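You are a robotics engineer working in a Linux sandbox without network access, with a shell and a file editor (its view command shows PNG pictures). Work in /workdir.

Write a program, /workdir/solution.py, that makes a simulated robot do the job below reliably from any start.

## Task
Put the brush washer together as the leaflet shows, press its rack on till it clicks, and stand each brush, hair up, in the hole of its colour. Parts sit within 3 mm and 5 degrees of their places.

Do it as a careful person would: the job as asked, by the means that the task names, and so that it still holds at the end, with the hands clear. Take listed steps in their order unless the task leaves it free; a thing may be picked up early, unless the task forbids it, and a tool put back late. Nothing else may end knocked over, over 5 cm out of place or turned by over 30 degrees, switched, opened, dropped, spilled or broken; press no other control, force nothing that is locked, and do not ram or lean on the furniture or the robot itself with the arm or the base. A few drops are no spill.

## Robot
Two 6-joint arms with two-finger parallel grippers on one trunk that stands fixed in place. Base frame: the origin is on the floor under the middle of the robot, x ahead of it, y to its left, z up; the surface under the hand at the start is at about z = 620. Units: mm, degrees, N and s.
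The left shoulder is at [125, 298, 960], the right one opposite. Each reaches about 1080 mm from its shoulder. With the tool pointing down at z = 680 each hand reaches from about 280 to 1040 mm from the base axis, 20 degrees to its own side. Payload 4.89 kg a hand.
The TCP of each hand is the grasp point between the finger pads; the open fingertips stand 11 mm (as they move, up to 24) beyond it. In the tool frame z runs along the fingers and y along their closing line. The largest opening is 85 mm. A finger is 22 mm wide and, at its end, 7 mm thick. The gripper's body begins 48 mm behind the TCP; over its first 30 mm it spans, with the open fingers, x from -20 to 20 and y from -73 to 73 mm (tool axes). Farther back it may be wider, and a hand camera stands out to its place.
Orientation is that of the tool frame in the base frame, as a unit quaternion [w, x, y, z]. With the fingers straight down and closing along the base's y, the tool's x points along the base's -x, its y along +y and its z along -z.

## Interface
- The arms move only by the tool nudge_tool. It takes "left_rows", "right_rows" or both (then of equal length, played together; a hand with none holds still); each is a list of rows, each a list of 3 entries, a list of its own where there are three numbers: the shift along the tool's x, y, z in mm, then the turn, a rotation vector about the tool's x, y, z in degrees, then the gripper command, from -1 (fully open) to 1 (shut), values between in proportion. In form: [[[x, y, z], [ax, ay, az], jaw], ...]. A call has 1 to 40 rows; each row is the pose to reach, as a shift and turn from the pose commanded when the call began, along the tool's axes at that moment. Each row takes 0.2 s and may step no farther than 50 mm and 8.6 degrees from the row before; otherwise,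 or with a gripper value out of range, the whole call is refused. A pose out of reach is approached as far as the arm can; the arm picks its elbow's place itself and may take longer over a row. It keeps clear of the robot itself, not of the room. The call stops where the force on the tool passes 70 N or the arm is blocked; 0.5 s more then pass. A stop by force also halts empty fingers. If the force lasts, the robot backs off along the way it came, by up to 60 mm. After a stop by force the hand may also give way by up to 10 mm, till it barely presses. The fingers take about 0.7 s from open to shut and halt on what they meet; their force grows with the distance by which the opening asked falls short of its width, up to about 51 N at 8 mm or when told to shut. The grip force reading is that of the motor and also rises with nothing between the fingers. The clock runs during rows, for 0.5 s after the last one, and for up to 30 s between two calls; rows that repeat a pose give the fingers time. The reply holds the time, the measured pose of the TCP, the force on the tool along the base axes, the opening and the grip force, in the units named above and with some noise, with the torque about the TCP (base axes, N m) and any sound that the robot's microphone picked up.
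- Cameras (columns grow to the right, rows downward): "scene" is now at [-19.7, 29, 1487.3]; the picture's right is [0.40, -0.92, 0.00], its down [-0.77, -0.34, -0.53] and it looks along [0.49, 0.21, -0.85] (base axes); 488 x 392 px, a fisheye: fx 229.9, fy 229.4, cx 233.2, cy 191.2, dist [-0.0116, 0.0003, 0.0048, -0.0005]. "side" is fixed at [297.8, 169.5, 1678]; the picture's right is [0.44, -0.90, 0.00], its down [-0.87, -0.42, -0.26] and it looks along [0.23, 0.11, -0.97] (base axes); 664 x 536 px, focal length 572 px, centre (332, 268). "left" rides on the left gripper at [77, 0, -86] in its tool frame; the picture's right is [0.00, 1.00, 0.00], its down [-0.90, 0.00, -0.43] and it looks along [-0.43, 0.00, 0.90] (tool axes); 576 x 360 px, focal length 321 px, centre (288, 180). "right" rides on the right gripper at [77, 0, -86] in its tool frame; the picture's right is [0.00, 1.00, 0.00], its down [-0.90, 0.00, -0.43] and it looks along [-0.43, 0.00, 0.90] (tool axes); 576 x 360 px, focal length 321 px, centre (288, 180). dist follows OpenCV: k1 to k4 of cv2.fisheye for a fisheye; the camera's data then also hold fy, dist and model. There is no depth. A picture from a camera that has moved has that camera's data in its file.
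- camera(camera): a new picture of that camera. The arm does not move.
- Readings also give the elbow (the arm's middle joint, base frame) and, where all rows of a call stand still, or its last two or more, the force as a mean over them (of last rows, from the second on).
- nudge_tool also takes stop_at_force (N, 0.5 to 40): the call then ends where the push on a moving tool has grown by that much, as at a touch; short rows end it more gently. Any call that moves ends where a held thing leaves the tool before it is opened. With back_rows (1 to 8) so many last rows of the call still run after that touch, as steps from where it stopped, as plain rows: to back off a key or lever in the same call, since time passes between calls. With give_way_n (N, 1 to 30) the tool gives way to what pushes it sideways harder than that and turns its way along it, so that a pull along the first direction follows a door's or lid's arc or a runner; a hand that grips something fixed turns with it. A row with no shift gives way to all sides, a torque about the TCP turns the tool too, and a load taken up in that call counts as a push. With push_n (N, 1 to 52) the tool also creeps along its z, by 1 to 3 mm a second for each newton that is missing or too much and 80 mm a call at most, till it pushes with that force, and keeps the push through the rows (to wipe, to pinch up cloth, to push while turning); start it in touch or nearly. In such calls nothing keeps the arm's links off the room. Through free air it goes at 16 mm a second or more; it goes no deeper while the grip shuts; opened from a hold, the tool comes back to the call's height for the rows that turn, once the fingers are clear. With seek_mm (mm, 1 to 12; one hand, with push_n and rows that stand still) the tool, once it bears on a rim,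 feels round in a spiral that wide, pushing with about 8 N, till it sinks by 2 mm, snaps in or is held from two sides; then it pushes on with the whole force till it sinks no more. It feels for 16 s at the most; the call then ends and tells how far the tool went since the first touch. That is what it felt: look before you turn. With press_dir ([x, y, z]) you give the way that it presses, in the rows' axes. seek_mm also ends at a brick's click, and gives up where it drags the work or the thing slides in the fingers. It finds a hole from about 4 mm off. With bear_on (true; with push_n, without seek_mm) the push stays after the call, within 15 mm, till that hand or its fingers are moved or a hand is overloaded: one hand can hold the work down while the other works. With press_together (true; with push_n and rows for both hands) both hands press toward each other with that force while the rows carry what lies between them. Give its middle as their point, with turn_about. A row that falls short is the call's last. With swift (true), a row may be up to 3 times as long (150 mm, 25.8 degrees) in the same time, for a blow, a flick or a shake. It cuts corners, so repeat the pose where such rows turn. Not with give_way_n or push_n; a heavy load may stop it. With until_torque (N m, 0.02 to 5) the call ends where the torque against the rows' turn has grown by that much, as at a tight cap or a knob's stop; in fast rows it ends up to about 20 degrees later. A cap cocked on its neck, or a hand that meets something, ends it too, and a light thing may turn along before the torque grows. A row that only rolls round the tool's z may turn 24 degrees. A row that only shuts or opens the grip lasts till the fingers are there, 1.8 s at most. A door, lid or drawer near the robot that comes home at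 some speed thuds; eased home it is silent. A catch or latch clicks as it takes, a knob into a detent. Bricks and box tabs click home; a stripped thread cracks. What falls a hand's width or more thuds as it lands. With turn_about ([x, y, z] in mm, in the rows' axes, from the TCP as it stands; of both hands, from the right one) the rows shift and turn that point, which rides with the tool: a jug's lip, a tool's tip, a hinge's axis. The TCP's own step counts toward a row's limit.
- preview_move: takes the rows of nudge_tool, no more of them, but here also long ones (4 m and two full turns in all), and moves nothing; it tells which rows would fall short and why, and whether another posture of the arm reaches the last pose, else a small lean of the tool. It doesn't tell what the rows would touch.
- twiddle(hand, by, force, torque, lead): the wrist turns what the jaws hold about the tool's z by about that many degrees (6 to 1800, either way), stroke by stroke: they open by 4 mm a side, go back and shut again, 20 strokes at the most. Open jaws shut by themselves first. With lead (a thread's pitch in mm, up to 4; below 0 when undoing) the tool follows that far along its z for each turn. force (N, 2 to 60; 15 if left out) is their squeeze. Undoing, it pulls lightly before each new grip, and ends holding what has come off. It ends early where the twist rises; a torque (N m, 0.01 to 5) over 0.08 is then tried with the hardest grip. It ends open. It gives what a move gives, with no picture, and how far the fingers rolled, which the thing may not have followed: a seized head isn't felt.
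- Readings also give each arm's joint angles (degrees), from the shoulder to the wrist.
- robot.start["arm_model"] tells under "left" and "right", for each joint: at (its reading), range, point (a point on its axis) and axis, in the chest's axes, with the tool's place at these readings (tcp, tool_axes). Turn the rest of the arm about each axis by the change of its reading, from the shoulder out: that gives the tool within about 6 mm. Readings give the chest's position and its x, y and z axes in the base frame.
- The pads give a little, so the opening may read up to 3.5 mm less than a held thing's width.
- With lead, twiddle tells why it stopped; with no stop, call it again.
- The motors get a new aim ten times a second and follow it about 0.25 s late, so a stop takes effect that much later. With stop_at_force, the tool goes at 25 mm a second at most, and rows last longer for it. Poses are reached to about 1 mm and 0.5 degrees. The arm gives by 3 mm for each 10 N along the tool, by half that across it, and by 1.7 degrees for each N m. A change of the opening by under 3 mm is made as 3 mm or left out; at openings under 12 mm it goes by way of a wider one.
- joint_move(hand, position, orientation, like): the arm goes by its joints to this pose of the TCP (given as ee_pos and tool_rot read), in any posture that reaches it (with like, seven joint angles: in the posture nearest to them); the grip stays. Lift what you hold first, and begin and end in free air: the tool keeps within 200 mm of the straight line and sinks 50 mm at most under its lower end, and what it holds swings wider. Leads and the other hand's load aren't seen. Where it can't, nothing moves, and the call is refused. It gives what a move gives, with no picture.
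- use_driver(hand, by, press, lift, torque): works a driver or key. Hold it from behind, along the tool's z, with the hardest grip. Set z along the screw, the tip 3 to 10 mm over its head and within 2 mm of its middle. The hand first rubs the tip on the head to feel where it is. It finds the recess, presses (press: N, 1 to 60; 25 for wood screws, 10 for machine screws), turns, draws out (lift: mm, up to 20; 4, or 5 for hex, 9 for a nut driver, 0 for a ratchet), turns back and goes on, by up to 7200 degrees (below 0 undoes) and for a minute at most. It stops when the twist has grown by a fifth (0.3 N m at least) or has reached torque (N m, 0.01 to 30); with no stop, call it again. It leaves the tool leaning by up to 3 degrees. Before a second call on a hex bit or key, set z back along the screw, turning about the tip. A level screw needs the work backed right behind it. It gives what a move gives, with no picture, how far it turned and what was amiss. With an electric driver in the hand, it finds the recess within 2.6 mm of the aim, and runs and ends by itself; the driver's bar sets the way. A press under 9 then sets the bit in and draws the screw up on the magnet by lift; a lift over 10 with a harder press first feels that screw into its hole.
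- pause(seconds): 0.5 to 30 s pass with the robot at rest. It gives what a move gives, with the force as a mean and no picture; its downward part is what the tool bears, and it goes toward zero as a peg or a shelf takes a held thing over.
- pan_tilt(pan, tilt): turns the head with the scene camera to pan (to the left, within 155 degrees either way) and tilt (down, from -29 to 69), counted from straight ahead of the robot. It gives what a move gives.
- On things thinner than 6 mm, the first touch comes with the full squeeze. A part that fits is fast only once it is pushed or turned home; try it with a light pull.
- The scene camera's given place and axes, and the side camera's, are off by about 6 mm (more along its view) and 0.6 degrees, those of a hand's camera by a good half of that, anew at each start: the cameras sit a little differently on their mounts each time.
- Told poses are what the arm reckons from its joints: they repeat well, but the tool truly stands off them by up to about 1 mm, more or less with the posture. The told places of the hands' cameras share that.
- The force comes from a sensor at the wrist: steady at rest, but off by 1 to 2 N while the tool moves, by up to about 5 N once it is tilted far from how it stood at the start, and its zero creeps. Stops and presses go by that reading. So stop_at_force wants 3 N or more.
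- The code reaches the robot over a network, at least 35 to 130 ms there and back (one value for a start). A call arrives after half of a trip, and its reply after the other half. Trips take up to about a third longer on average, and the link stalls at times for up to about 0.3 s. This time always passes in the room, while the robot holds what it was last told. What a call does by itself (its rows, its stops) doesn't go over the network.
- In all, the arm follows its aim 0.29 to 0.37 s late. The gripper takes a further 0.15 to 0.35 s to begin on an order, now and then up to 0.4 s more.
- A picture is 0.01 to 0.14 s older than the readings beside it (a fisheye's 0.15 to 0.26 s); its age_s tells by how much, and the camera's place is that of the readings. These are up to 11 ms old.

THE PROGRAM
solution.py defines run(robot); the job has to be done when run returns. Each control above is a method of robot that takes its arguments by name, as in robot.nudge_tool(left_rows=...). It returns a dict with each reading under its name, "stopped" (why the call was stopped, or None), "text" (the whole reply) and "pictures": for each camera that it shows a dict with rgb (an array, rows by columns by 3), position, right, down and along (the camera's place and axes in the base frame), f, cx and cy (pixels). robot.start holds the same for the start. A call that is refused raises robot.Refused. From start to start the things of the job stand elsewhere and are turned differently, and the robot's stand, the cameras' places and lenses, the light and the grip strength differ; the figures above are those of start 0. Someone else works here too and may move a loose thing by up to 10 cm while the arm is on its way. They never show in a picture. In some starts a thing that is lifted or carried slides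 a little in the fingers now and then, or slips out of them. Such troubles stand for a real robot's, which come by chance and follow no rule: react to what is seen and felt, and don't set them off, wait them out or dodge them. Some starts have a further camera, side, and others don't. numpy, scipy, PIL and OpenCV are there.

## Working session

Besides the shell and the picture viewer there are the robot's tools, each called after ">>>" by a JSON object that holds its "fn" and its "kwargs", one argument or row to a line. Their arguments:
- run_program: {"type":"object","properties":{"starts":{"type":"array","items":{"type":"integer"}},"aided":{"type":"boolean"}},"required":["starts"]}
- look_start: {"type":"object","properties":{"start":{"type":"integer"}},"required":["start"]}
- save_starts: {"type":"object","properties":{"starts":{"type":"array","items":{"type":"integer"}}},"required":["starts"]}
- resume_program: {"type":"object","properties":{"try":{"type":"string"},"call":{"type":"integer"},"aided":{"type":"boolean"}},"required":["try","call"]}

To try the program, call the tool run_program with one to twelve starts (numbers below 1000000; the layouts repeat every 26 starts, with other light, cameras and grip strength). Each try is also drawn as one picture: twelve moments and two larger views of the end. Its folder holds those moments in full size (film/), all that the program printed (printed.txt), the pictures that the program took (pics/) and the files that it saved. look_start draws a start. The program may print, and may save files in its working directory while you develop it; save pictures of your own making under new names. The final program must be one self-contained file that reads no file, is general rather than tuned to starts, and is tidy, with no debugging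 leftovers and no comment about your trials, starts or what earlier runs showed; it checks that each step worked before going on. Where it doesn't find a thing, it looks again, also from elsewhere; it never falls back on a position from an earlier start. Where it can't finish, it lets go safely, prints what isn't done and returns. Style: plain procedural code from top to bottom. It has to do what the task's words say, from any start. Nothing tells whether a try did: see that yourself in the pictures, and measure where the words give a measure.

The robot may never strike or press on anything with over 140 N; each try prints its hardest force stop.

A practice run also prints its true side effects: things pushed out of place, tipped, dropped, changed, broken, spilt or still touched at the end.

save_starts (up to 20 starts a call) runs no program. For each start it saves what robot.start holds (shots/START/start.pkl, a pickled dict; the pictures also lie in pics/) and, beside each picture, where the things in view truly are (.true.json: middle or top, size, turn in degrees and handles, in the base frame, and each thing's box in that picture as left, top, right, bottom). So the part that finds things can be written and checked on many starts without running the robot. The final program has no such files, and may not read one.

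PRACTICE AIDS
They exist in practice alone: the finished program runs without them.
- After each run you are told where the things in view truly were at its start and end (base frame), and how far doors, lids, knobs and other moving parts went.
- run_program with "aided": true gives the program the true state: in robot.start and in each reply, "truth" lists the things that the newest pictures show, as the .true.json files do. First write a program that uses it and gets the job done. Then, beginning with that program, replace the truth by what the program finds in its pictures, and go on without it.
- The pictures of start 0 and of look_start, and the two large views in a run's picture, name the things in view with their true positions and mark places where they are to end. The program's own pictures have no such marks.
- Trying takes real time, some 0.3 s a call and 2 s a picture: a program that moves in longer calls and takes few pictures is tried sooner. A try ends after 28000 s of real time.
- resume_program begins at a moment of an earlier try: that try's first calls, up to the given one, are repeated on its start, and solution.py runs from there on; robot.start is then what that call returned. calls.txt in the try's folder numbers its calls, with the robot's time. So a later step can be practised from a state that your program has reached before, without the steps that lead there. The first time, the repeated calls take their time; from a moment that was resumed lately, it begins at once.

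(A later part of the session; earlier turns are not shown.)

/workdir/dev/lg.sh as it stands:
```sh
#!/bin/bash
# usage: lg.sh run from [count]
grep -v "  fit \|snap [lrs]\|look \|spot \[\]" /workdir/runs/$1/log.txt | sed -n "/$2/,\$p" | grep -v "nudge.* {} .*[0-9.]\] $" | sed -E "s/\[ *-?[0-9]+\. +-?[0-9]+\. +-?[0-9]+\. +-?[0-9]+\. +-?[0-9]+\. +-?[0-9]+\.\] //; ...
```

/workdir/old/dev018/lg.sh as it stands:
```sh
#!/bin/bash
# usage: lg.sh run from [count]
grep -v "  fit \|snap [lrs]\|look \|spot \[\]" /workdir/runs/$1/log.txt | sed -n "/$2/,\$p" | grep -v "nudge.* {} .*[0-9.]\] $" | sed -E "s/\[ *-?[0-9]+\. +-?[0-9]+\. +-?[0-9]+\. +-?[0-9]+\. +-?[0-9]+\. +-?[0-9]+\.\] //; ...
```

```bash
cd /workdir; cat dev/p3_see.py
```

```text
from p2_arm import *
# ---------------------------------------------------------------- pictures

HUES = {'grey': [(0, 0)], 'wood': [(0.155, -0.21)], 'red': [(0.9, -0.12), (0.6, -0.05)], 'yellow': [(0.21, -1.1)],
        'blue': [(-0.3, 0.42), (-0.13, 0.22)], 'teal': [(-0.8, -0.03), (-0.36, 0)],
        'green': [(-0.55, -0.5), (-0.32, -0.3)]}   # the log of red and of blue over green, in light and in shade
LOOSE, WIDE = (5, 5, 6, 4, 4, 5), (6, 6, 9, 9, 9, 7)   # how far a pose may be off, in mm and degrees
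TILTS = [turn(y=pitch) @ turn(x=roll) for pitch in (0, -25, 25) for roll in range(-90, 270, 20)]
AIM = 18   # the middle of what the fingers leave free of a picture lies this far off the tool's z


def told_eye(picture):
    T = shift(*picture['position'])
    T[:3, :3] = Rotation.from_matrix(np.c_[picture['right'], picture['down'], picture['along']]).as_matrix()
    return T


def colour_cast(camera, hues):
    """The tint that best lays grey and wood on the two commonest hues in all of a camera's pictures."""
    counts = np.histogram2d(*hues.T, bins=120, range=[[-0.6, 0.6]] * 2)[0]
    state.hue_counts[camera] = state.hue_counts.get(camera, 0) + counts
    common = np.log(cv2.GaussianBlur(state.hue_counts[camera], (0, 0), 3) + 1)
    tints = np.array(list(itertools.product(np.arange(-0.2, 0.21, 0.01), repeat=2)))
    scores = sum(sample(common, (tints + HUES[colour])[:, ::-1] * 100 + 59.5) for colour in ('grey', 'wood'))
    return tints[np.argmax(scores - 25 * (tints ** 2).sum(1))]


def view_of(camera, picture):
    """A picture as a pinhole would see it, with the colour of each pixel and the robot as it stood."""
    rgb = picture['rgb']
    lens = np.array([[picture['f'], 0, picture['cx'] - 0.5], [0, picture.get('fy', picture['f']), picture['cy'] - 0.5],
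                     [0, 0, 1]])
    if 'dist' in picture:
        model = cv2.fisheye if picture.get('model') == 'fisheye' else cv2
        straight = np.array([[picture['f'], 0, 400], [0, picture['f'], 300], [0, 0, 1]])
        maps = model.initUndistortRectifyMap(lens, picture['dist'], np.eye(3), straight, (800, 600), cv2.CV_32FC1)
        rgb, lens = cv2.remap(rgb, *maps, cv2.INTER_LINEAR), straight
    rgb = cv2.GaussianBlur(rgb.astype(np.float32), (0, 0), 0.6)
    view = SimpleNamespace(camera=camera, holder=tool(camera) if camera in HANDS else told_eye(picture), lens=lens,
                           rgb=rgb, size=np.array(rgb.shape[1::-1]))
    arms = np.concatenate([arm_now(hand, loaded=False) for hand in HANDS])
    view.arms = arms[np.linalg.norm(arms[:, :3] - eye(view)[:3, 3], axis=1) > arms[:, 3] + 25]
    view.robot = robot_mask(view)
    logs = np.log(cv2.GaussianBlur(rgb, (0, 0), 0.6) + 8)
    hue = logs[..., ::2] - logs[..., 1:2]
    hue -= colour_cast(camera, hue[(rgb.min(-1) > 30) & (rgb.max(-1) < 240) & (view.robot == 0)])
    misses = [np.min([((hue - np.float32(h)) ** 2).sum(-1) for h in shades], axis=0) for shades in HUES.values()]
    nearest = np.argmin(misses, axis=0)
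    view.colour = {name: np.uint8(nearest == k) for k, name in enumerate(HUES)}
    view.likeness = {name: view.colour[colour] for name, colour in COLOURS.items()}
    warmth = hue @ HUES['wood'][0] / np.sum(np.square(HUES['wood']))
    grey = np.maximum(1 - view.colour['wood'], np.clip(3.4 - 4 * warmth, 0, 1))   # in the shade it takes on wood's hue
    view.likeness.update(rack=grey, basin=grey, comb=grey * (view.colour['grey'] | view.colour['wood']))
    view.likeness['yellow brush'] = np.clip(-0.6 - 2 * hue[..., 1], 0, 1) * (hue[..., 0] > 0)   # it pales in a sheen
    return view


def snap(camera):
    return view_of(camera, state.robot.camera(camera=camera)['pictures'][camera])


def eye(view):
    return view.holder @ state.mounts.get(view.camera, np.eye(4))


def project(view, points):
    p = apply(inv(eye(view)), points) @ view.lens.T
    return p[..., :2] / np.maximum(p[..., 2:], 1)


def on_plane(view, pixels, height):
    """Where the rays of these pixels meet a level plane."""
    C = eye(view)
    rays = (np.asarray(pixels) - view.lens[:2, 2]) / view.lens.diagonal()[:2] @ C[:3, :2].T + C[:3, 2]
    return C[:3, 3] + rays * (height - C[2, 3]) / np.minimum(rays[..., 2:], -1e-3)


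def sample(image, pixels):
    flat = pixels.reshape(len(pixels), -1, 2).astype(np.float32)
    how = cv2.INTER_CUBIC if image.ndim == 3 else cv2.INTER_LINEAR
    return cv2.remap(image.astype(np.float32), flat, None, how).reshape(pixels.shape[:-1] + image.shape[2:])


def silhouette(view, groups):
    """The pixels that convex bodies cover, each given by points."""
    mask = np.zeros(view.rgb.shape[:2], np.uint8)
    for pixels, depth in zip(project(view, groups), apply(inv(eye(view)), groups)[..., 2]):
        if (depth > 10).any():
            cv2.fillConvexPoly(mask, cv2.convexHull(np.int32(pixels[depth > 10] * 8)), 1, shift=3)
    return mask


def robot_mask(view):
    around = unit(lattice(np.array([box(-1, 1, -1, 1, -1, 1)]), 4))
    arms = view.arms[:, None, :3] + (view.arms[:, 3, None, None] + 5) * around
    return silhouette(view, arms) | silhouette(view, apply(state.chest, lattice(TRUNK[:1], 9)))


def things(without):
    """The name and pose of each part that has been seen, whether it is held or not."""
    held = {load[0]: tool(hand) @ load[1] for hand, load in state.held.items() if load}
    return {name: T for name, T in {**state.places, **held}.items() if name != without}


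def screens(without):
    """The boxes that can hide a part."""
    solids = [(T, SHAPES[name]) for name, T in things(without).items()]
    return solids + [(state.chest, TRUNK[:1])] + (leaflet_solids() if state.leaflet is not None else [])


def in_sight(points, origin, solids, balls=np.zeros((0, 4)), slack=3.0):
    """Which points can be seen from the origin. What lies within the slack of a point does not hide it."""
    rays, lengths = unit(origin - points), np.linalg.norm(origin - points, axis=1)[:, None]
    along = rays @ (balls[:, :3] - origin).T
    missed = ((balls[:, :3] - origin) ** 2).sum(1) - along ** 2 > (balls[:, 3] + 1) ** 2
    free = (missed | (along > 0) | (-along > lengths)).all(1)
    for T, boxes in solids:
        steps = (rays @ T[:3, :3] + 1e-9)[:, None, None]
        reach = (boxes + [[0.03], [-0.03]] - apply(inv(T), points)[:, None, None]) / steps
        enter, leave = reach.min(2).max(-1), reach.max(2).min(-1)
        free &= ~((leave > np.maximum(enter, slack)) & (enter < lengths)).any(1)
    return free


# ---------------------------------------------------------------- fitting a part's edges to pictures

def edge_clues(name, T, view, reach):
    """For each edge in sight: its place, its pull per mm, its weight, and the steps in the picture beside it."""
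    C = eye(view)
    pieces = apply(T, edges(name, apply(inv(T), C[:3, 3])))
    ends = project(view, pieces)
    keep = (apply(inv(C), pieces)[..., 2].min(1) > 20) & ((ends > 3) & (ends < view.size - 4)).all((1, 2))
    pieces = pieces[keep & (np.linalg.norm(ends[:, 1] - ends[:, 0], axis=1) > 2.5)]
    probes = (np.array([[0.85, 0.15], [0.15, 0.85]]) @ pieces).reshape(-1, 3)
    seen = in_sight(probes, C[:3, 3], screens(name), view.arms)
    if name not in BRUSHES:
        seen &= in_sight(probes, C[:3, 3], [(T, SHAPES[name])], slack=0)
    pieces = pieces[seen.reshape(-1, 2).all(1)]
    if len(pieces) < 3:
        return None
    ends, places = project(view, pieces), pieces.mean(1)
    mid, span = ends.mean(1), ends[:, 1] - ends[:, 0]
    normal = unit(span[:, ::-1] * [-1, 1])
    across = np.arange(-reach - 2, reach + 2.1, 0.5)
    spots = (mid[:, None, None] + span[:, None, None] * np.linspace(-0.35, 0.35, 5)[:, None, None]
             + normal[:, None, None] * across[:, None])
    profile, coloured = sample(view.rgb, spots).mean(1), sample(view.likeness[name], spots).mean(1)
    slope = np.linalg.norm(profile[:, 2:] - profile[:, :-2], axis=-1)
    before, here, after = slope[:, 2:-4], slope[:, 3:-3], slope[:, 4:-2]
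    noise = 2 + 0.025 * profile[:, 4:-4].mean(-1)
    strength = (here >= before) * (here >= after) * here ** 2 / (here ** 2 + noise ** 2)
    cover = silhouette(view, apply(T, lumps(name)))
    for side, share in ((-2, coloured[:, :-8]), (2, coloured[:, 8:])):
        inside = sample(cover, mid + side * normal)[:, None]
        strength *= inside * (0.15 + 0.85 * share) + (1 - inside) * (1 - 0.5 * share)
    offsets = across[4:-4] + np.clip(0.25 * (before - after) / np.minimum(before - 2 * here + after, -1e-6), -0.3, 0.3)
    best = np.argsort(-strength, axis=1)[:, :2 + int(reach) // 5]
    local = apply(inv(C), places)
    pull = np.c_[normal, -(normal * local[:, :2]).sum(1) / local[:, 2]] * view.lens[0, 0] / local[:, 2:] @ C[:3, :3].T
    weights = np.clip(np.linalg.norm(span, axis=1) / 14, 0.4, 1)
    return places, pull, weights, np.take_along_axis(offsets, best, 1), np.take_along_axis(strength, best, 1)


def leverage(frame, places, pull):
    """How many pixels each edge moves for each mm and each degree of a motion in this frame."""
    pull = pull @ frame[:3, :3]
    return np.c_[pull, np.radians(np.cross(apply(inv(frame), places), pull))]


def likeliest(J, weights, offsets, strengths, mean, spread, blur, starts):
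    """The motion that lays most edges on steps in the picture, sought from several starts with a shrinking blur."""
    x = np.r_[np.zeros((1, len(mean))), state.random.normal(mean, spread, (starts, len(mean)))]
    for sigma in np.geomspace(blur, 0.6, 7):
        shares = strengths * np.exp(-0.5 * ((offsets - (x @ J.T)[..., None]) / sigma) ** 2)
        total = shares.sum(-1) + 0.08
        scale = weights / total / sigma ** 2
        normal = (scale * shares.sum(-1))[:, None] * J.T @ J + np.diag(spread ** -2.0)
        x = np.linalg.solve(normal, ((scale * (shares * offsets).sum(-1)) @ J + mean / spread ** 2)[..., None])[..., 0]
    return x[np.argmax(np.log(total) @ weights - 0.5 * (((x - mean) / spread) ** 2).sum(1))]


def fit(name, T, views, spread, frame=None, calibrate=False, slack=0.4):
    """Fits a part's pose to pictures. The spread tells how far it may be off, along and about the frame's axes.

    Gives the pose, the views shifted to agree on it, the share of the edges that were found and their weight.
    The slack tells how far the views after the first may be shifted. It can refine the camera's mount too.
    """
    frame = level(T @ shift(*middle(name))) if frame is None else frame
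    spread = np.r_[spread, np.repeat([2.5, 0.4] if calibrate else [1e-3, 1e-3], 3),
                   np.repeat([0.3 if views[1:] else 1e-3] + [slack] * len(views[1:]), 3)]
    x, first, hand = np.zeros(len(spread)), T, views[0].camera
    mount, views = state.mounts[hand], [SimpleNamespace(**vars(view)) for view in views]
    holders = [view.holder for view in views]
    nearest = min(np.linalg.norm(eye(view)[:3, 3] - centre(name, T)) for view in views)
    doubt = (spread[:3].max() + spread[3:6].max() + spread[6]) * views[0].lens[0, 0] / nearest
    for reach, starts in ((int(np.clip(2 * doubt, 4, 30)), 40), (int(np.clip(doubt / 2, 3, 8)), 8), (3, 0), (2, 0)):
        rows = []
        for k, view in enumerate(views):
            clues = edge_clues(name, T, view, reach)
            if clues:
                own = np.kron(np.eye(len(views))[k], -clues[1])
                J = np.c_[leverage(frame @ pose(x[:6]), *clues[:2]), -leverage(eye(view), *clues[:2]), own]
                rows.append((J, *clues[2:]))
        if not rows:
            return SimpleNamespace(pose=first, views=views, share=0.0, weight=0.0, merit=0.0)
        J, weights, offsets, strengths = map(np.concatenate, zip(*rows))
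        step = likeliest(J, weights, offsets, strengths, -x, spread, max(reach / 5, 0.8), starts)
        x += step
        T = frame @ pose(x[:6]) @ inv(frame) @ first
        state.mounts[hand] = mount @ pose(x[6:12] * calibrate)
        for view, holder, error in zip(views, holders, x[12:].reshape(-1, 3)):
            view.holder = shift(*error) @ holder
    hits = (np.minimum(strengths / 0.3, 1) * (np.abs(offsets - (J @ step)[:, None]) < 1)).max(1)
    show(name, T, views, hits @ weights / weights.sum(), weights.sum(), x) #DEV
    return SimpleNamespace(pose=T, views=views, share=hits @ weights / weights.sum(), weight=weights.sum(),
                           merit=(hits - 0.5) @ weights)


# ---------------------------------------------------------------- finding things in pictures

def marks(boxes, count, colour, weight):
    """Points that should show a colour, or, with a weight below zero, should not."""
    return np.unique(lattice(np.array(boxes), count).reshape(-1, 3), axis=0), colour, weight


def scan(views, expected, frame, span):
    """The level pose near a frame at which the points of a thing best show their colours, and how well (0 to 1)."""
    terms = [(view, points, weight, cv2.GaussianBlur((2.0 * view.colour[colour] - 1) * (1 - view.robot), (0, 0), 1.5))
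             for view in views for points, colour, weight in expected]
    tries = state.random.uniform(-1, 1, (8000, 3)) * span
    for narrow in (0.08, 0.04, 0.02, 0.01, 0.005):
        cos, sin = np.cos(np.radians(tries[:, 2:])), np.sin(np.radians(tries[:, 2:]))
        scores = 0
        for view, points, weight, image in terms:
            x, y, z = points.T
            moved = np.stack([tries[:, :1] + cos * x - sin * y, tries[:, 1:2] + sin * x + cos * y, z + 0 * cos], -1)
            scores += weight * sample(image, project(view, apply(frame, moved))).mean(1)
        best = tries[np.argsort(-scores)[:30]]
        tries = np.r_[best, state.random.normal(np.repeat(best, 20, axis=0), narrow * np.array(span))]
    quality = scores.max() / sum(abs(weight) for _, _, weight in expected)
    return frame @ shift(*best[0, :2]) @ turn(z=best[0, 2]), quality


def scan_for_board(view):
    """A grey basin on a wooden table, with no wood to the table's sides."""
    top, sides = -BOARD_THICKNESS, (-1, 1)
    expected = [marks([box(-100, 42, -100, 100, 20, 68)], 4, 'grey', 2),
                marks([box(-195, 495, s * 400, s * 492, top, top) for s in sides], 4, 'wood', 2),
                marks([box(-90, 10, s * 135, s * 160, 40, 40) for s in sides], 3, 'wood', 1),
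                marks([box(-195, -115, -120, 120, 0, 0), box(130, 170, -120, 120, 0, 0)], 4, 'wood', 1),
                marks([box(-100, 495, s * 508, s * 550, top, top) for s in sides], 4, 'wood', -2)]
    return scan([view], expected, shift(550, 0, TABLE_TOP + BOARD_THICKNESS), (400, 700, 80))


def scan_for_leaflet(views):
    """A grey sheet that leans back, with wood before it and beside it."""
    lean, half = np.degrees(np.arctan2(LEAFLET_DEPTH / 2, LEAFLET_HEIGHT)), LEAFLET_WIDTH / 2
    face = shift(x=-LEAFLET_DEPTH / 2) @ turn(y=lean)
    expected = [marks([box(0, 0, 4 - half, half - 4, 3, 12), box(0, 0, 4 - half, half - 4, 30, 110)], 5, 'grey', 2),
                marks([box(0, 0, s * (half + 4), s * (half + 20), 0, 110) for s in (-1, 1)], 3, 'wood', 1),
                marks([box(-12, -3, -half, half, 0, 0)], 5, 'wood', 1)]
    expected = [(apply(face, points), colour, weight) for points, colour, weight in expected]
    return scan(views, expected, state.board @ shift(300, 0, -BOARD_THICKNESS), (80, 220, 20))


def patches_of(name, view):
    """The pixels where a part could show, and the numbered patches of its colour among them."""
    covered, grey = view.robot.copy(), COLOURS[name] == 'grey'
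    for T, boxes in screens(name):
        if grey or boxes is not SHAPES['basin']:
            covered |= silhouette(view, apply(T, lattice(boxes, 9 if boxes.max() > 200 else 2)))
    ground = apply(inv(state.board), on_plane(view, np.dstack(np.meshgrid(*map(np.arange, view.size))), TABLE_TOP))
    margin = -6 if grey else 100
    on_table = ((ground[..., :2] > TABLE[0, :2] - margin) & (ground[..., :2] < TABLE[1, :2] + margin)).all(-1)
    free = np.uint8(on_table) * (1 - cv2.dilate(covered, np.ones((5, 5))))
    coloured = 1 - view.colour['wood'] if name == 'basin' else view.colour[COLOURS[name]]
    coloured = cv2.morphologyEx(coloured * free, cv2.MORPH_OPEN, np.ones((3, 3)))
    return free, cv2.connectedComponents(coloured)[1]


def slide_onto(name, T, view, free, patch, span):
    """Shifts a pose over the table to where its silhouette overlaps a patch most. Gives the overlap too."""
    cover = silhouette(view, apply(T, lumps(name)))
    u, v, w, h = cv2.boundingRect(cover)
    if w * h == 0:
        return 0.0, T
    window = (w + 2 * span, h + 2 * span), (u + (w - 1) / 2, v + (h - 1) / 2)
    both, shown = (cv2.matchTemplate(cv2.getRectSubPix(layer, *window), np.float32(cover[v:v + h, u:u + w]),
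                                     cv2.TM_CCORR) for layer in (patch, free))
    _, overlap, _, offset = cv2.minMaxLoc(both / (0.7 * shown + 0.3 * cover.sum() + patch.sum() - both))
    here = centre(name, T)
    return overlap, shift(*on_plane(view, project(view, here) + offset - span, here[2]) - here) @ T


def search(name, view, attitudes):
    """Poses on the board whose silhouette fits a patch of the part's colour, each with its overlap, the best first."""
    free, labels = patches_of(name, view)
    labels[[0, -1]], labels[:, [0, -1]], free[[0, -1]], free[:, [0, -1]] = 0, 0, 0, 0
    areas, free, found = np.bincount(labels.ravel()), np.float32(free), []
    floor = shift(z=state.board[2, 3] + (RAIL_HEIGHT / 2 if name in BRUSHES else -2))
    poses = [floor @ turn(z=yaw) @ T for T in [resting(name, A) for A in attitudes] for yaw in range(0, 360, 10)]
    for k in [k for k in 1 + np.argsort(-areas[1:])[:4] if areas[k] > 150]:
        patch, pixel = np.float32(labels == k), np.argwhere(labels == k).mean(0)[::-1]
        placed = [shift(*on_plane(view, pixel, centre(name, T)[2])[:2]) @ T for T in poses]
        ranked = sorted((slide_onto(name, T, view, free, patch, 30) for T in placed), key=lambda entry: -entry[0])
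        for n, (_, T) in enumerate(ranked[:8 + len(attitudes) // 2]):
            if all(apart(T, U)[1] > 25 for _, U in ranked[:n]):
                about = shift(*centre(name, T))
                found.append(max((slide_onto(name, about @ turn(z=yaw) @ inv(about) @ T, view, free, patch, 20)
                                  for yaw in range(-8, 9, 2)), key=lambda entry: entry[0]))
    return sorted(found, key=lambda entry: -entry[0])


def tumbled(name, views):
    """Poses of any tilt that suit the last view, each raised along its line of sight to suit the other views."""
    def coloured(T):
        covers = [(silhouette(view, apply(T, lumps(name))), view.colour[COLOURS[name]]) for view in views[:-1]]
        return sum((cover & colour).sum() / (cover.sum() + 1) for cover, colour in covers)

    poses = []
    for _, T in search(name, views[-1], RESTS[name] + TILTS[:18 if name in BRUSHES else None])[:14]:
        ray = eye(views[-1])[:3, 3] - centre(name, T)
        poses.append(max((shift(*ray * rise / ray[2]) @ T for rise in (6, 0, *range(12, 85, 6))), key=coloured))
    return poses


def shown_share(name, T, view):
    """The share of a part's outline box that is in the picture and that nothing known covers."""
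    pixels = project(view, apply(T, lumps(name).reshape(-1, 3)))
    cover = silhouette(view, apply(T, lumps(name)))
    in_frame = ((pixels > -12) & (pixels < view.size + 12)).all()
    return in_frame * (cover * patches_of(name, view)[0]).sum() / max(cover.sum(), 1)


def ring_match(T, views):
    """How many of the rack's rings show their colour where this pose puts them, less those that do not."""
    total = 0.0
    for view, (colour, x) in itertools.product(views, RINGS.items()):
        points, origin = apply(T, circle([x, 0, RACK_TOP + 0.1], 9)[:, 0]), eye(view)[:3, 3]
        pixels = project(view, points)
        seen = in_sight(points, origin, screens('rack'), view.arms) & ((pixels > 0) & (pixels < view.size)).all(1)
        if unit(origin - points[0]) @ T[:3, 2] > 0.2:
            total += np.mean(seen * (1.5 * sample(view.colour[colour], pixels) - 0.5))
    return total


def lookalikes(name, T):
    """The pose, and the half turns of it that may be mistaken for it."""
    halves = {'long divider': 'z', 'scrub plate': 'z', 'rack': 'xyz', 'comb': '', 'short divider': '', 'basin': ''}
    about = shift(z=HANDLE[-1, 0] / 2) if name in BRUSHES else shift(*middle(name) * [0, 0, 1])
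    return [T] + [T @ about @ turn(**{axis: 180}) @ inv(about) for axis in halves.get(name, 'y')]


def best_fit(name, poses, views, spread):
    fits = [fit(name, T, views, spread) for T in poses]
    if name == 'rack':
        for result in fits:
            result.merit += 10 * ring_match(result.pose, views)
    return max(fits, key=lambda result: result.merit)


def fit_anyhow(name, views):
    """Fits a part that may lie in any way. None if nothing in the pictures looks like it."""
    poses = tumbled(name, views)
    return best_fit(name, lookalikes(name, best_fit(name, poses, views, WIDE).pose), views, LOOSE) if poses else None


def spot(names, view):
    """Notes the places of those of the parts that a picture shows nearly whole."""
    found = [(overlap, name, T) for name in names for overlap, T in search(name, view, RESTS[name]) if overlap > 0.55]
    log('spot', [(name[:3], round(overlap, 2)) for overlap, name, _ in found]) #DEV
    for overlap, name, T in sorted(found, key=lambda entry: -entry[0]):
        if name not in state.places and shown_share(name, T, view) > 0.7:
            rivals = [U for rival, same, U in found if same == name and rival > overlap - 0.08
                      and np.linalg.norm(centre(name, U) - centre(name, T)) < 45]
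            result = best_fit(name, rivals, [view], LOOSE)
            if result.share > 0.55:
                state.places[name] = result.pose
    for name in names:
        result = fit_anyhow(name, [view]) if name in state.last_seen and name not in state.places else None
        if result and result.share > 0.65 and shown_share(name, result.pose, view) > 0.4:
            state.places[name] = result.pose


def forget(name):
    """Notes that a part is not where it was thought to be."""
    state.last_seen[name] = centre(name, state.places.pop(name))


def recheck(names, view):
    """Looks anew for those of the parts that a picture should show well and does not."""
    shown = [name for name in names if name in state.places and shown_share(name, state.places[name], view) > 0.8]
    moved = [name for name in shown if fit(name, state.places[name], [view], (2, 2, 2, 1, 1, 1)).share < 0.5]
    for name in moved:
        forget(name)
    spot(moved, view)
```

```bash
cd /workdir; cat dev/p4_look.py
```

```text
from p3_see import *
# ---------------------------------------------------------------- looking

POOR_VIEWS = {'rack': [(0, 0, 1.5), (0.4, 0, 0), (-0.4, 0, 0)],
              **dict.fromkeys(BRUSHES, [(0, 0, 1), (0, 0, -1)])}   # directions in which a look tells little


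def cheapest(options, extra, patience=40):
    """Yields options, the cheapest first. Their extra cost is worked out for at most so many possible ones ahead."""
    waiting = []
    for n, (cost, option) in enumerate(sorted(options, key=lambda entry: entry[0]) + [(np.inf, None)]):
        while waiting and (waiting[0][0] <= cost or len(waiting) >= patience):
            yield heapq.heappop(waiting)[::2]
        total = np.inf if option is None else cost + extra(option)
        if total < np.inf:
            heapq.heappush(waiting, (total, n, option))


def strain(hand, q):
    """A cost that grows as a joint nears the end of its range."""
    return 3 / (np.abs(q - state.ranges[hand]).min() + 2)


def neighbour_of(hand):
    """Balls over the other arm as it will stand: where it is while it holds something, or else at home."""
    return arm_now(other(hand)) if state.held[other(hand)] else state.parked[other(hand)]


def make_room(hand):
    if not state.held[other(hand)]:
        go_home(other(hand))


def look(hands, points, distance, elevation, shun=(), name=None, keep_out=()):
    """Takes a picture of some points with one of the hands, if possible not along the directions to shun.

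    Gives None if there is no place to take it from.
    """
    target, world, solids = points.mean(0), surroundings(), screens(name)
    neighbours = {hand: neighbour_of(hand) for hand in hands}
    options = []
    for heading, steeper in itertools.product(range(0, 360, 15), (0, 14, -14, -26, 28)):
        gaze = shift(*target) @ turn(z=heading) @ turn(y=elevation + steeper - 90) @ DOWN
        alike = sum(max(side @ turn(z=heading)[:3, 0] + 0.3, 0) ** 2 for side in shun)
        for hand, farther in itertools.product(hands, (0, 60, 140, 220, 280, 340, 420)):
            T = gaze @ shift(z=-distance - farther) @ turn(y=AIM) @ shift(*-state.mounts[hand][:3, 3])
            q = solve(hand, T)
            if q is not None:
                cost = np.abs(q - joints(hand)).mean() / 40 + abs(steeper) / 20 + farther / 60 + 3 * alike
                options.append((cost + strain(hand, q) + (not is_home(other(hand))), (hand, T, q)))

    def hindrance(option):
        hand, T, q = option
        load = state.held[hand]
        if clearance(hand, q, width(hand) if load else OPEN, load, world, np.concatenate([neighbours[hand], *keep_out])) < 22:
            return np.inf
        arms = np.concatenate([neighbours[hand][neighbours[hand][:, 3] > 2], *arm_balls(hand, q, OPEN)[:3]])
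        hidden = 1 - in_sight(points, (T @ state.mounts[hand])[:3, 3], solids, arms).mean()
        return 6 * hidden + 15 * hidden ** 2

    for _, (hand, T, _) in itertools.islice(cheapest(options, hindrance, 100), 6):
        make_room(hand)
        if travel(hand, T):
            set_fingers(hand, state.opening[hand] if state.held[hand] else OPEN)
            rest()
            log('look', hand, name, round(np.linalg.norm((T @ state.mounts[hand])[:3, 3] - target))) #DEV
            return snap(hand)
    return None


def headings(views, target):
    return [unit((target - eye(view)[:3, 3]) * [1, 1, 0]) for view in views]


def points_on(name):
    """Some points of a part where it now is, spread around its middle."""
    T, points = things(None)[name], part_balls(name)[:, :3]
    points = apply(T, points[::len(points) // 25 + 1])
    return points - points.mean(0) + centre(name, T)


def look_at(hands, name, earlier=(), distance=240, elevation=60, shun=()):
    """Takes a picture of a part, from another side than the earlier ones."""
    points = points_on(name)
    view = look(hands, points, distance, elevation, [*headings(earlier, points.mean(0)), *shun], name)
    if view is None:
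        raise Trouble(f'there was no place from which to see the {name}')
    return view


def move_washer(change):
    """Notes a change in the pose of the basin. What has been fitted to it goes along."""
    for name in ['basin'] + state.done:
        state.places[name] = change @ state.places[name]


def refit_washer(name, views):
    """Notes where the washer stands by one of its parts in the first view. Gives the views shifted to agree on that."""
    result = fit(name, state.places[name], views, (3, 3, 1, 0.2, 0.2, 1), slack=2.5)
    log('washer', name, float(result.share), float(result.weight)) #DEV
    if result.share < 0.6:
        state.washer_lost = True
        raise Trouble(f'the {name} was not where it had been')
    back = views[0].holder @ inv(result.views[0].holder)
    move_washer(back @ result.pose @ inv(state.places[name]))
    for view in result.views:
        view.holder = back @ view.holder
    return result.views


def find_board():
    """Finds the table with the head's camera, turning the head until it shows."""
    view = view_of('scene', state.robot.start['pictures']['scene'])
    for pan in (0, 40, -40, 80, -80, None):
        state.board, quality = scan_for_board(view)
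        log('board', twist(state.board), float(quality)) #DEV
        if quality > 0.45:
            return view
        if pan is not None:
            note(state.robot.pan_tilt(pan=pan, tilt=55))
            rest(1)
            view = snap('scene')
    raise Trouble('the table with the basin was not found')


def find_basin(hands):
    """Looks for the basin, with what has been fitted to it, about where it was last seen."""
    def fit_at(T):
        move_washer(T @ inv(state.places['basin']))
        return fit('basin', T, views[-1:], (12, 12, 4, 1, 1, 4))

    last, views = state.places['basin'], []
    for distance in (400, 400, 480, 480):
        views.append(look_at(hands, 'basin', views, distance, elevation=72))
        washer = {name: state.places.pop(name) for name in ['basin'] + state.done}
        guesses = [shift(*T[:2, 3] - last[:2, 3]) @ last @ turn(z=yaw) @ shift(x=back)
                   for overlap, T in search('basin', views[-1], UPRIGHT) if overlap > 0.45
                   for yaw in (0, (twist(inv(last) @ T)[5] + 90) % 180 - 90) for back in (0, -20)]
        state.places.update(washer)
        result = fit_at(max(map(fit_at, guesses + [last]), key=lambda result: result.merit).pose)
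        state.washer_lost = result.share < 0.78 or result.weight < 60
        log('basin', len(guesses), float(result.share), float(result.weight), twist(result.pose)) #DEV
        found = last if state.washer_lost else shift(z=last[2, 3] - result.pose[2, 3]) @ level(result.pose)
        move_washer(found @ inv(state.places['basin']))
        if not state.washer_lost:
            return
    raise Trouble('the basin was not found')


def calibrate(hand, doubt):
    """Works out how a hand's camera sits on its mount, from pictures of the basin taken from several sides.

    The doubt tells by about how many mm the basin's place may be off.
    """
    views, told = [], state.mounts[hand]
    for _ in range(6):
        views.append(look_at([hand], 'basin', views, distance=280, elevation=68))
        if len(views) >= 3:
            spread = np.array([1, 1, 0.4, 0.04, 0.04, 0.3]) * doubt
            rough = fit('basin', state.places['basin'], views, spread, calibrate=True)
            result = fit('basin', rough.pose, views, spread / 2, calibrate=True)
            if result.share > 0.7:
                move_washer(result.pose @ inv(state.places['basin']))
                return views
            state.mounts[hand] = told
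    raise Trouble(f'the pictures of the {hand} camera did not agree')


def survey(names):
    """Looks over the table, patch by patch and from changing sides, until these parts have been seen."""
    patches = [(0, 300), (0, -300), (150, -330), (150, 330), (-90, 300), (-90, -300), (0, 0), (170, 0)]
    for name in set(names) & set(state.last_seen) - set(things(None)):
        here = tuple(apply(inv(state.board), state.last_seen[name])[:2])
        patches = sorted(patches + [here], key=lambda patch: np.hypot(*np.subtract(patch, here)))
    views, state.searching = {patch: [] for patch in patches}, True
    for x, y in patches * 2:
        missing = [name for name in STEPS if name not in things(None)]
        if not set(missing) & set(names):
            break
        points = apply(state.board, lattice(np.array([box(x - 90, x + 90, y - 130, y + 130, 90, 90)]), 3)[0])
        view = look(HANDS, points, 400, 72, headings(views[x, y], points.mean(0)))
        if view:
            views[x, y].append(view)
            spot(missing, view)
    state.searching = False


def inspect(name):
    """Looks closely at a part from two sides or more, to know its pose and which way round it lies."""
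    views = []
    for _ in range(7):
        if name not in state.places:
            survey([name])
        if name not in state.places:
            break
        T, hands = state.places[name], [views[0].camera] if views else HANDS
        shun, standing = [T[:3, :3] @ side for side in POOR_VIEWS.get(name, [])], name in BRUSHES and T[2, 2] > 0.8
        views.append(look_at(hands, name, views, elevation=38 if standing else 60, shun=shun))
        recheck([loose for loose in STEPS if loose not in state.done + [name]], views[-1])
        result = best_fit(name, lookalikes(name, T), views, LOOSE)
        if result.share < 0.85:
            result = max(filter(None, (result, fit_anyhow(name, views))), key=lambda result: result.merit)
        log('inspect', name, len(views), float(result.share), twist(inv(state.board) @ result.pose)) #DEV
        state.places[name] = unrolled(result.pose) if name in BRUSHES else result.pose
        if result.share < (0.65 if views[1:] else 0.5):
            forget(name)
            views = []
        elif len(views) > (2 if result.share < 0.8 or name == 'rack' and ring_match(result.pose, views) < 1.5 else 1):
            return
    raise Trouble(f'the {name} could not be made out')


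def get_bearings():
    """Finds the table, a place for each arm to wait, the true mounts of the cameras, the leaflet and the parts."""
    scene = find_board()
    state.places['basin'] = state.board
    find_basin(['right'])
    state.board = level(state.places['basin'])
    for hand in ('right', 'left'):
        choose_home(hand)
        go_home(hand)
    log('homes', *state.homes.values(), state.ranges['left'][1]) #DEV
    near, far = sorted(HANDS, key=lambda hand: (state.backward[hand] or state.ranges[hand][1, 1] <= 0,
                                                apart(state.shoulders[hand], state.board)[0]))
    views = calibrate(near, 5) + calibrate(far, 0.5)
    state.board = level(state.places['basin'])
    front = look(HANDS, apply(state.board, [[210, y, 30] for y in (-200, 0, 200)]), 480, 55)
    state.leaflet = scan_for_leaflet([view for view in (scene, front, *views) if view])[0]
    log('leaflet', twist(inv(state.board) @ state.leaflet)) #DEV
    survey(STEPS)
```

```bash
cd /workdir; ls runs | tail -8; dev/lg.sh 025_start175 "===== green" 110 230
```

```text
023_start144
023_start147
023_start149
024_start149
025_start133
025_start148
025_start164
025_start175
1272.3 c439 ===== green brush
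1272.3 c439 seated? green brush [-213.24 -279.69 -2.52 0.2 90.4 -0.03]
1282.0 c443 inspect green brush 1 1.00 [-130.42 -329.21 19.89 -0.63 91.23 0.65]
1298.1 c447 inspect green brush 2 1.00 [-130.58 -329.66 20.13 -0.01 89.92 0.01]
1298.1 c447 seated? green brush [-210.39 -277.47 3.41 -0.12 90.13 0.29]
1298.1 c447 pick green brush left 6.22 [ -9.55 0. 119.55 166.3 0. 68.88] 28.50
1328.2 c455 nudge left 10 F6 off 0.90 0.20 [ 2.5 -0.2 1.3] 28.40 
1330.2 c456 nudge left 6 F4 off 0.70 0.20 [1.9 0.5 1.4] 28.40 
1330.2 c456 arrived [-0.65 -0.01 0.38 0.12 -0.07 0.05]
1334.9 c458 nudge left 10 F30 off 0.40 0.10 [1.1 0.4 1.4] 10.80 
1334.9 c458 goal green brush 0 0.70 6
1334.9 c458 way left 4 25
1358.4 c466 washer rack 0.99 49.00
1358.4 c466 hold? green brush 0.83 21.05
1358.4 c466 hold green brush [-0.89 0.25 1.23 0.01 -0.37 0.03]
1358.4 c466 offset [-0.06 -0.74 91.4 -0.03 0.27 -0.16]
1362.6 c468 nudge left 7 F6 off 0.50 0.20 [1.7 0.1 2.4] 10.80 
1363.7 c471 washer rack 0.99 49.25
1363.7 c471 hold? green brush 0.88 17.44
1363.7 c471 hold green brush [-3.56 0.72 -1.06 -0.3 0.3 -0.19]
1363.7 c471 offset [-3.01 -1.63 57.62 -0.41 -0.02 -0.26]
1366.7 c473 nudge left 1 F6 off 0.70 0.20 [1.6 0.4 1.5] 10.80 
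1367.8 c476 washer rack 0.98 48.89
1367.8 c476 hold? green brush 0.95 12.36
1367.8 c476 hold green brush [-9.41 0.29 11.67 -0.15 -0.63 -0.14]
1367.8 c476 offset [ 0.44 -0.85 45.35 -0.13 0.62 -0.21]
1370.9 c478 nudge left 1 F6 off 0.70 0.30 [1.7 0.2 1.1] 10.80 
1372.0 c481 washer rack 0.99 47.89
1372.0 c481 hold? green brush 0.88 16.72
1372.0 c481 hold green brush [-2.36 0.66 1.27 -0.32 -0.83 -0.29]
1372.0 c481 offset [-3.25 -1.69 57.81 -0.62 0.87 0.26]
1375.9 c483 nudge left 1 F6 off 0.70 0.30 [ 2. -0.1 1. ] 10.80 
1377.0 c486 washer rack 0.99 48.17
1377.0 c486 hold? green brush 0.84 18.51
1377.0 c486 hold green brush [ 0.93 0.46 -0.92 -0.29 -0.09 -0.26]
1377.0 c486 offset [ 0.48 -0.47 61.5 -0.26 0.07 -0.26]
1379.9 c487 nudge left 5 F4 off 0.90 0.30 [1.5 0.1 1.7] 10.80 
1379.9 c487 offset [ 1.04 0.7 57.2 0.15 -0.09 0.24]
1383.8 c488 nudge left 16 F4 off 0.60 0.30 [1.6 0.1 1.1] 10.80 
1385.6 c489 nudge left 9 F10 off 22.00 0.20 [1.1 0. 2.7] 10.80 stopped in row 6
1385.6 c489 down [ 0.36 0.66 33.1 0.15 -0.09 0.24]
1387.1 c490 nudge left 40 F6 off 27.80 0.00 [1.8 0.3 2.1] 10.80 stopped in row 5
1387.1 c490 seated [ 0.15 0.31 33.1 0.15 -0.09 0.24]
1388.2 c493 washer rack 0.99 53.36
1388.2 c493 hold? green brush 0.85 12.69
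1388.2 c493 hold green brush [-0.04 0.09 0.1 -0.05 -0.33 -0.04]
1388.2 c493 offset [-0.68 0.21 33.09 0.06 0.24 0.28]
1388.2 c493 TROUBLE the green brush did not go in
1391.8 c494 nudge left 9 F25 off 0.80 0.00 [1.9 0.9 0.5] 10.80 
1391.8 c494 goal green brush 0 1.84 6
1400.4 c495 way left 2 25
1412.9 c502 washer rack 0.98 46.94
1412.9 c502 hold? green brush 0.83 18.63
1412.9 c502 hold green brush [1.93 0.1 0.14 0.04 1.18 0.05]
1412.9 c502 offset [ 3.48 0.33 94.83 0.19 -0.97 -0.26]
1417.1 c504 nudge left 7 F6 off 0.50 0.40 [ 2. -0.1 1.5] 10.80 
1418.2 c507 washer rack 1.00 50.83
1418.2 c507 hold? green brush 0.82 18.57
1418.2 c507 hold green brush [ 3.4 0.13 -3.43 0.05 0.14 0.08]
1418.2 c507 offset [ 0.57 -0.39 65.18 -0.16 0.04 -0.33]
1421.4 c509 nudge left 2 F6 off 0.50 0.40 [1. 0.1 1.3] 10.80 
1422.5 c512 washer rack 1.00 52.39
1422.5 c512 hold? green brush 0.86 17.33
1422.5 c512 hold green brush [-1.03 0.43 -0.46 -0.46 -0.84 -0.58]
1422.5 c512 offset [-3.42 -2.45 59.88 -0.87 0.9 0.29]
1425.4 c514 nudge left 1 F6 off 0.50 0.40 [2.3 0.3 1.6] 10.80 
1426.5 c517 washer rack 0.99 54.09
1426.5 c517 hold? green brush 0.90 15.46
1426.5 c517 hold green brush [ 0.76 0.6 -1.8 -0.43 -0.15 -0.33]
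1426.5 c517 offset [-1.29 -1.54 61.63 -0.38 0.13 0.04]
1429.7 c518 nudge left 6 F4 off 0.60 0.10 [ 1.5 -0.5 1.6] 10.80 
1429.7 c518 offset [-0.3 -0.19 57.51 0.03 0.08 -0.01]
1433.6 c519 nudge left 16 F4 off 0.30 0.10 [1.6 0.4 0.9] 10.80 
1435.0 c520 nudge left 9 F10 off 29.60 0.10 [1.4 0.6 2.1] 10.80 stopped in row 4
1435.0 c520 down [ 0.66 -0.2 40.61 0.03 0.08 -0.01]
1436.5 c521 nudge left 40 F6 off 27.70 0.00 [1.5 0.2 1.7] 10.80 stopped in row 5
1436.5 c521 seated [ 0.52 -0.2 40.61 0.03 0.08 -0.01]
1437.6 c524 washer rack 0.99 50.41
1437.6 c524 hold? green brush 0.83 13.50
1437.6 c524 hold green brush [ 1.21 -0.07 -0.6 0. 0.1 -0. ]
1437.6 c524 offset [ 1.1 0.09 41.68 0.03 0.01 0.07]
1437.6 c524 TROUBLE the green brush did not go in
1441.0 c525 nudge left 7 F25 off 0.70 0.40 [1.7 0.5 1.1] 10.80 
1441.0 c525 TROUBLE there was no free place for the green brush
1443.1 c526 nudge left 2 F25 off 0.50 0.00 [1.7 0.3 1.4] 10.80 
1443.1 c526 TROUBLE there was no free place for the green brush
1444.9 c527 nudge left 2 F25 off 0.70 0.00 [1.8 0.7 1. ] 10.80 
1444.9 c527 TROUBLE there was no free place for the green brush
1444.9 c527 TROUBLE there was no free place for the green brush
1444.9 c527 TROUBLE there was no free place for the green brush
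1444.9 c527 TROUBLE there was no free place for the green brush
1444.9 c527 TROUBLE there was no free place for the green brush
1444.9 c527 TROUBLE there was no free place for the green brush
```

```bash
cd /workdir; grep -n "c489\|c490\|c520\|c521\|c488\|c519" runs/025_start175/log.txt | cut -c1-700; tail -30 runs/025_start175/printed.txt; ls runs/025_start175 | grep -v "^c[0-9]\|^f[0-9]"; ls runs/025_start175/pics | tail -12
```

```text
1056:1383.8 c488 nudge left 16 {'stop_at_force': 4} off 0.60 0.30 [1.6 0.1 1.1] 10.80 [-34.  33.  97.  84.  80.   7.] 
1057:1385.6 c489 nudge left 9 {'stop_at_force': 10} off 22.00 0.20 [1.1 0.  2.7] 10.80 [-34.  34.  98.  86.  80.   7.] stopped in row 6 (left hand): the force on the tool changed by as much as was asked; the commanded pose now lies on the row's line, as far along as the tool got
1058:1385.6 c489 down [ 0.36  0.66 33.1   0.15 -0.09  0.24]
1059:1387.1 c490 nudge left 40 {'stop_at_force': 6} off 27.80 0.00 [1.8 0.3 2.1] 10.80 [-34.  34.  98.  86.  80.   7.] stopped in row 5 (left hand): the force on the tool changed by as much as was asked; the commanded pose now lies on the row's line, as far along as the tool got
1060:1387.1 c490 seated [ 0.15  0.31 33.1   0.15 -0.09  0.24]
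1193:1433.6 c519 nudge left 16 {'stop_at_force': 4} off 0.30 0.10 [1.6 0.4 0.9] 10.80 [-34.  33.  98.  85.  80.   6.] 
1194:1435.0 c520 nudge left 9 {'stop_at_force': 10} off 29.60 0.10 [1.4 0.6 2.1] 10.80 [-34.  34.  98.  86.  80.   6.] stopped in row 4 (left hand): the force on the tool changed by as much as was asked; the commanded pose now lies on the row's line, as far along as the tool got
1195:1435.0 c520 down [ 0.66 -0.2  40.61  0.03  0.08 -0.01]
1196:1436.5 c521 nudge left 40 {'stop_at_force': 6} off 27.70 0.00 [1.5 0.2 1.7] 10.80 [-34.  34.  98.  86.  80.   6.] stopped in row 5 (left hand): the force on the tool changed by as much as was asked; the commanded pose now lies on the row's line, as far along as the tool got
1197:1436.5 c521 seated [ 0.52 -0.2  40.61  0.03  0.08 -0.01]
Trying again, since the rack slipped out of the fingers.
Trying again, since the green brush did not go in.
Trying again, since the green brush did not go in.
Trying again, since there was no free place for the green brush.
Trying again, since there was no free place for the green brush.
Trying again, since there was no free place for the green brush.
Trying again, since there was no free place for the green brush.
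Trying again, since there was no free place for the green brush.
Trying again, since there was no free place for the green brush.
Trying again, since there was no free place for the green brush.
Trying again, since there was no free place for the green brush.
Stopping, since the green brush could not be put in its place.
While clearing the hands, there was no free place for the green brush.
While clearing the hands, there was no free place for the green brush.
Not in place: green brush.
calls.txt
film
film.png
log.txt
pics
printed.txt
solution.py
565_left.json
565_left.png
566_right.json
566_right.png
570_left.json
570_left.png
571_right.json
571_right.png
577_left.json
577_left.png
578_right.json
578_right.png
```

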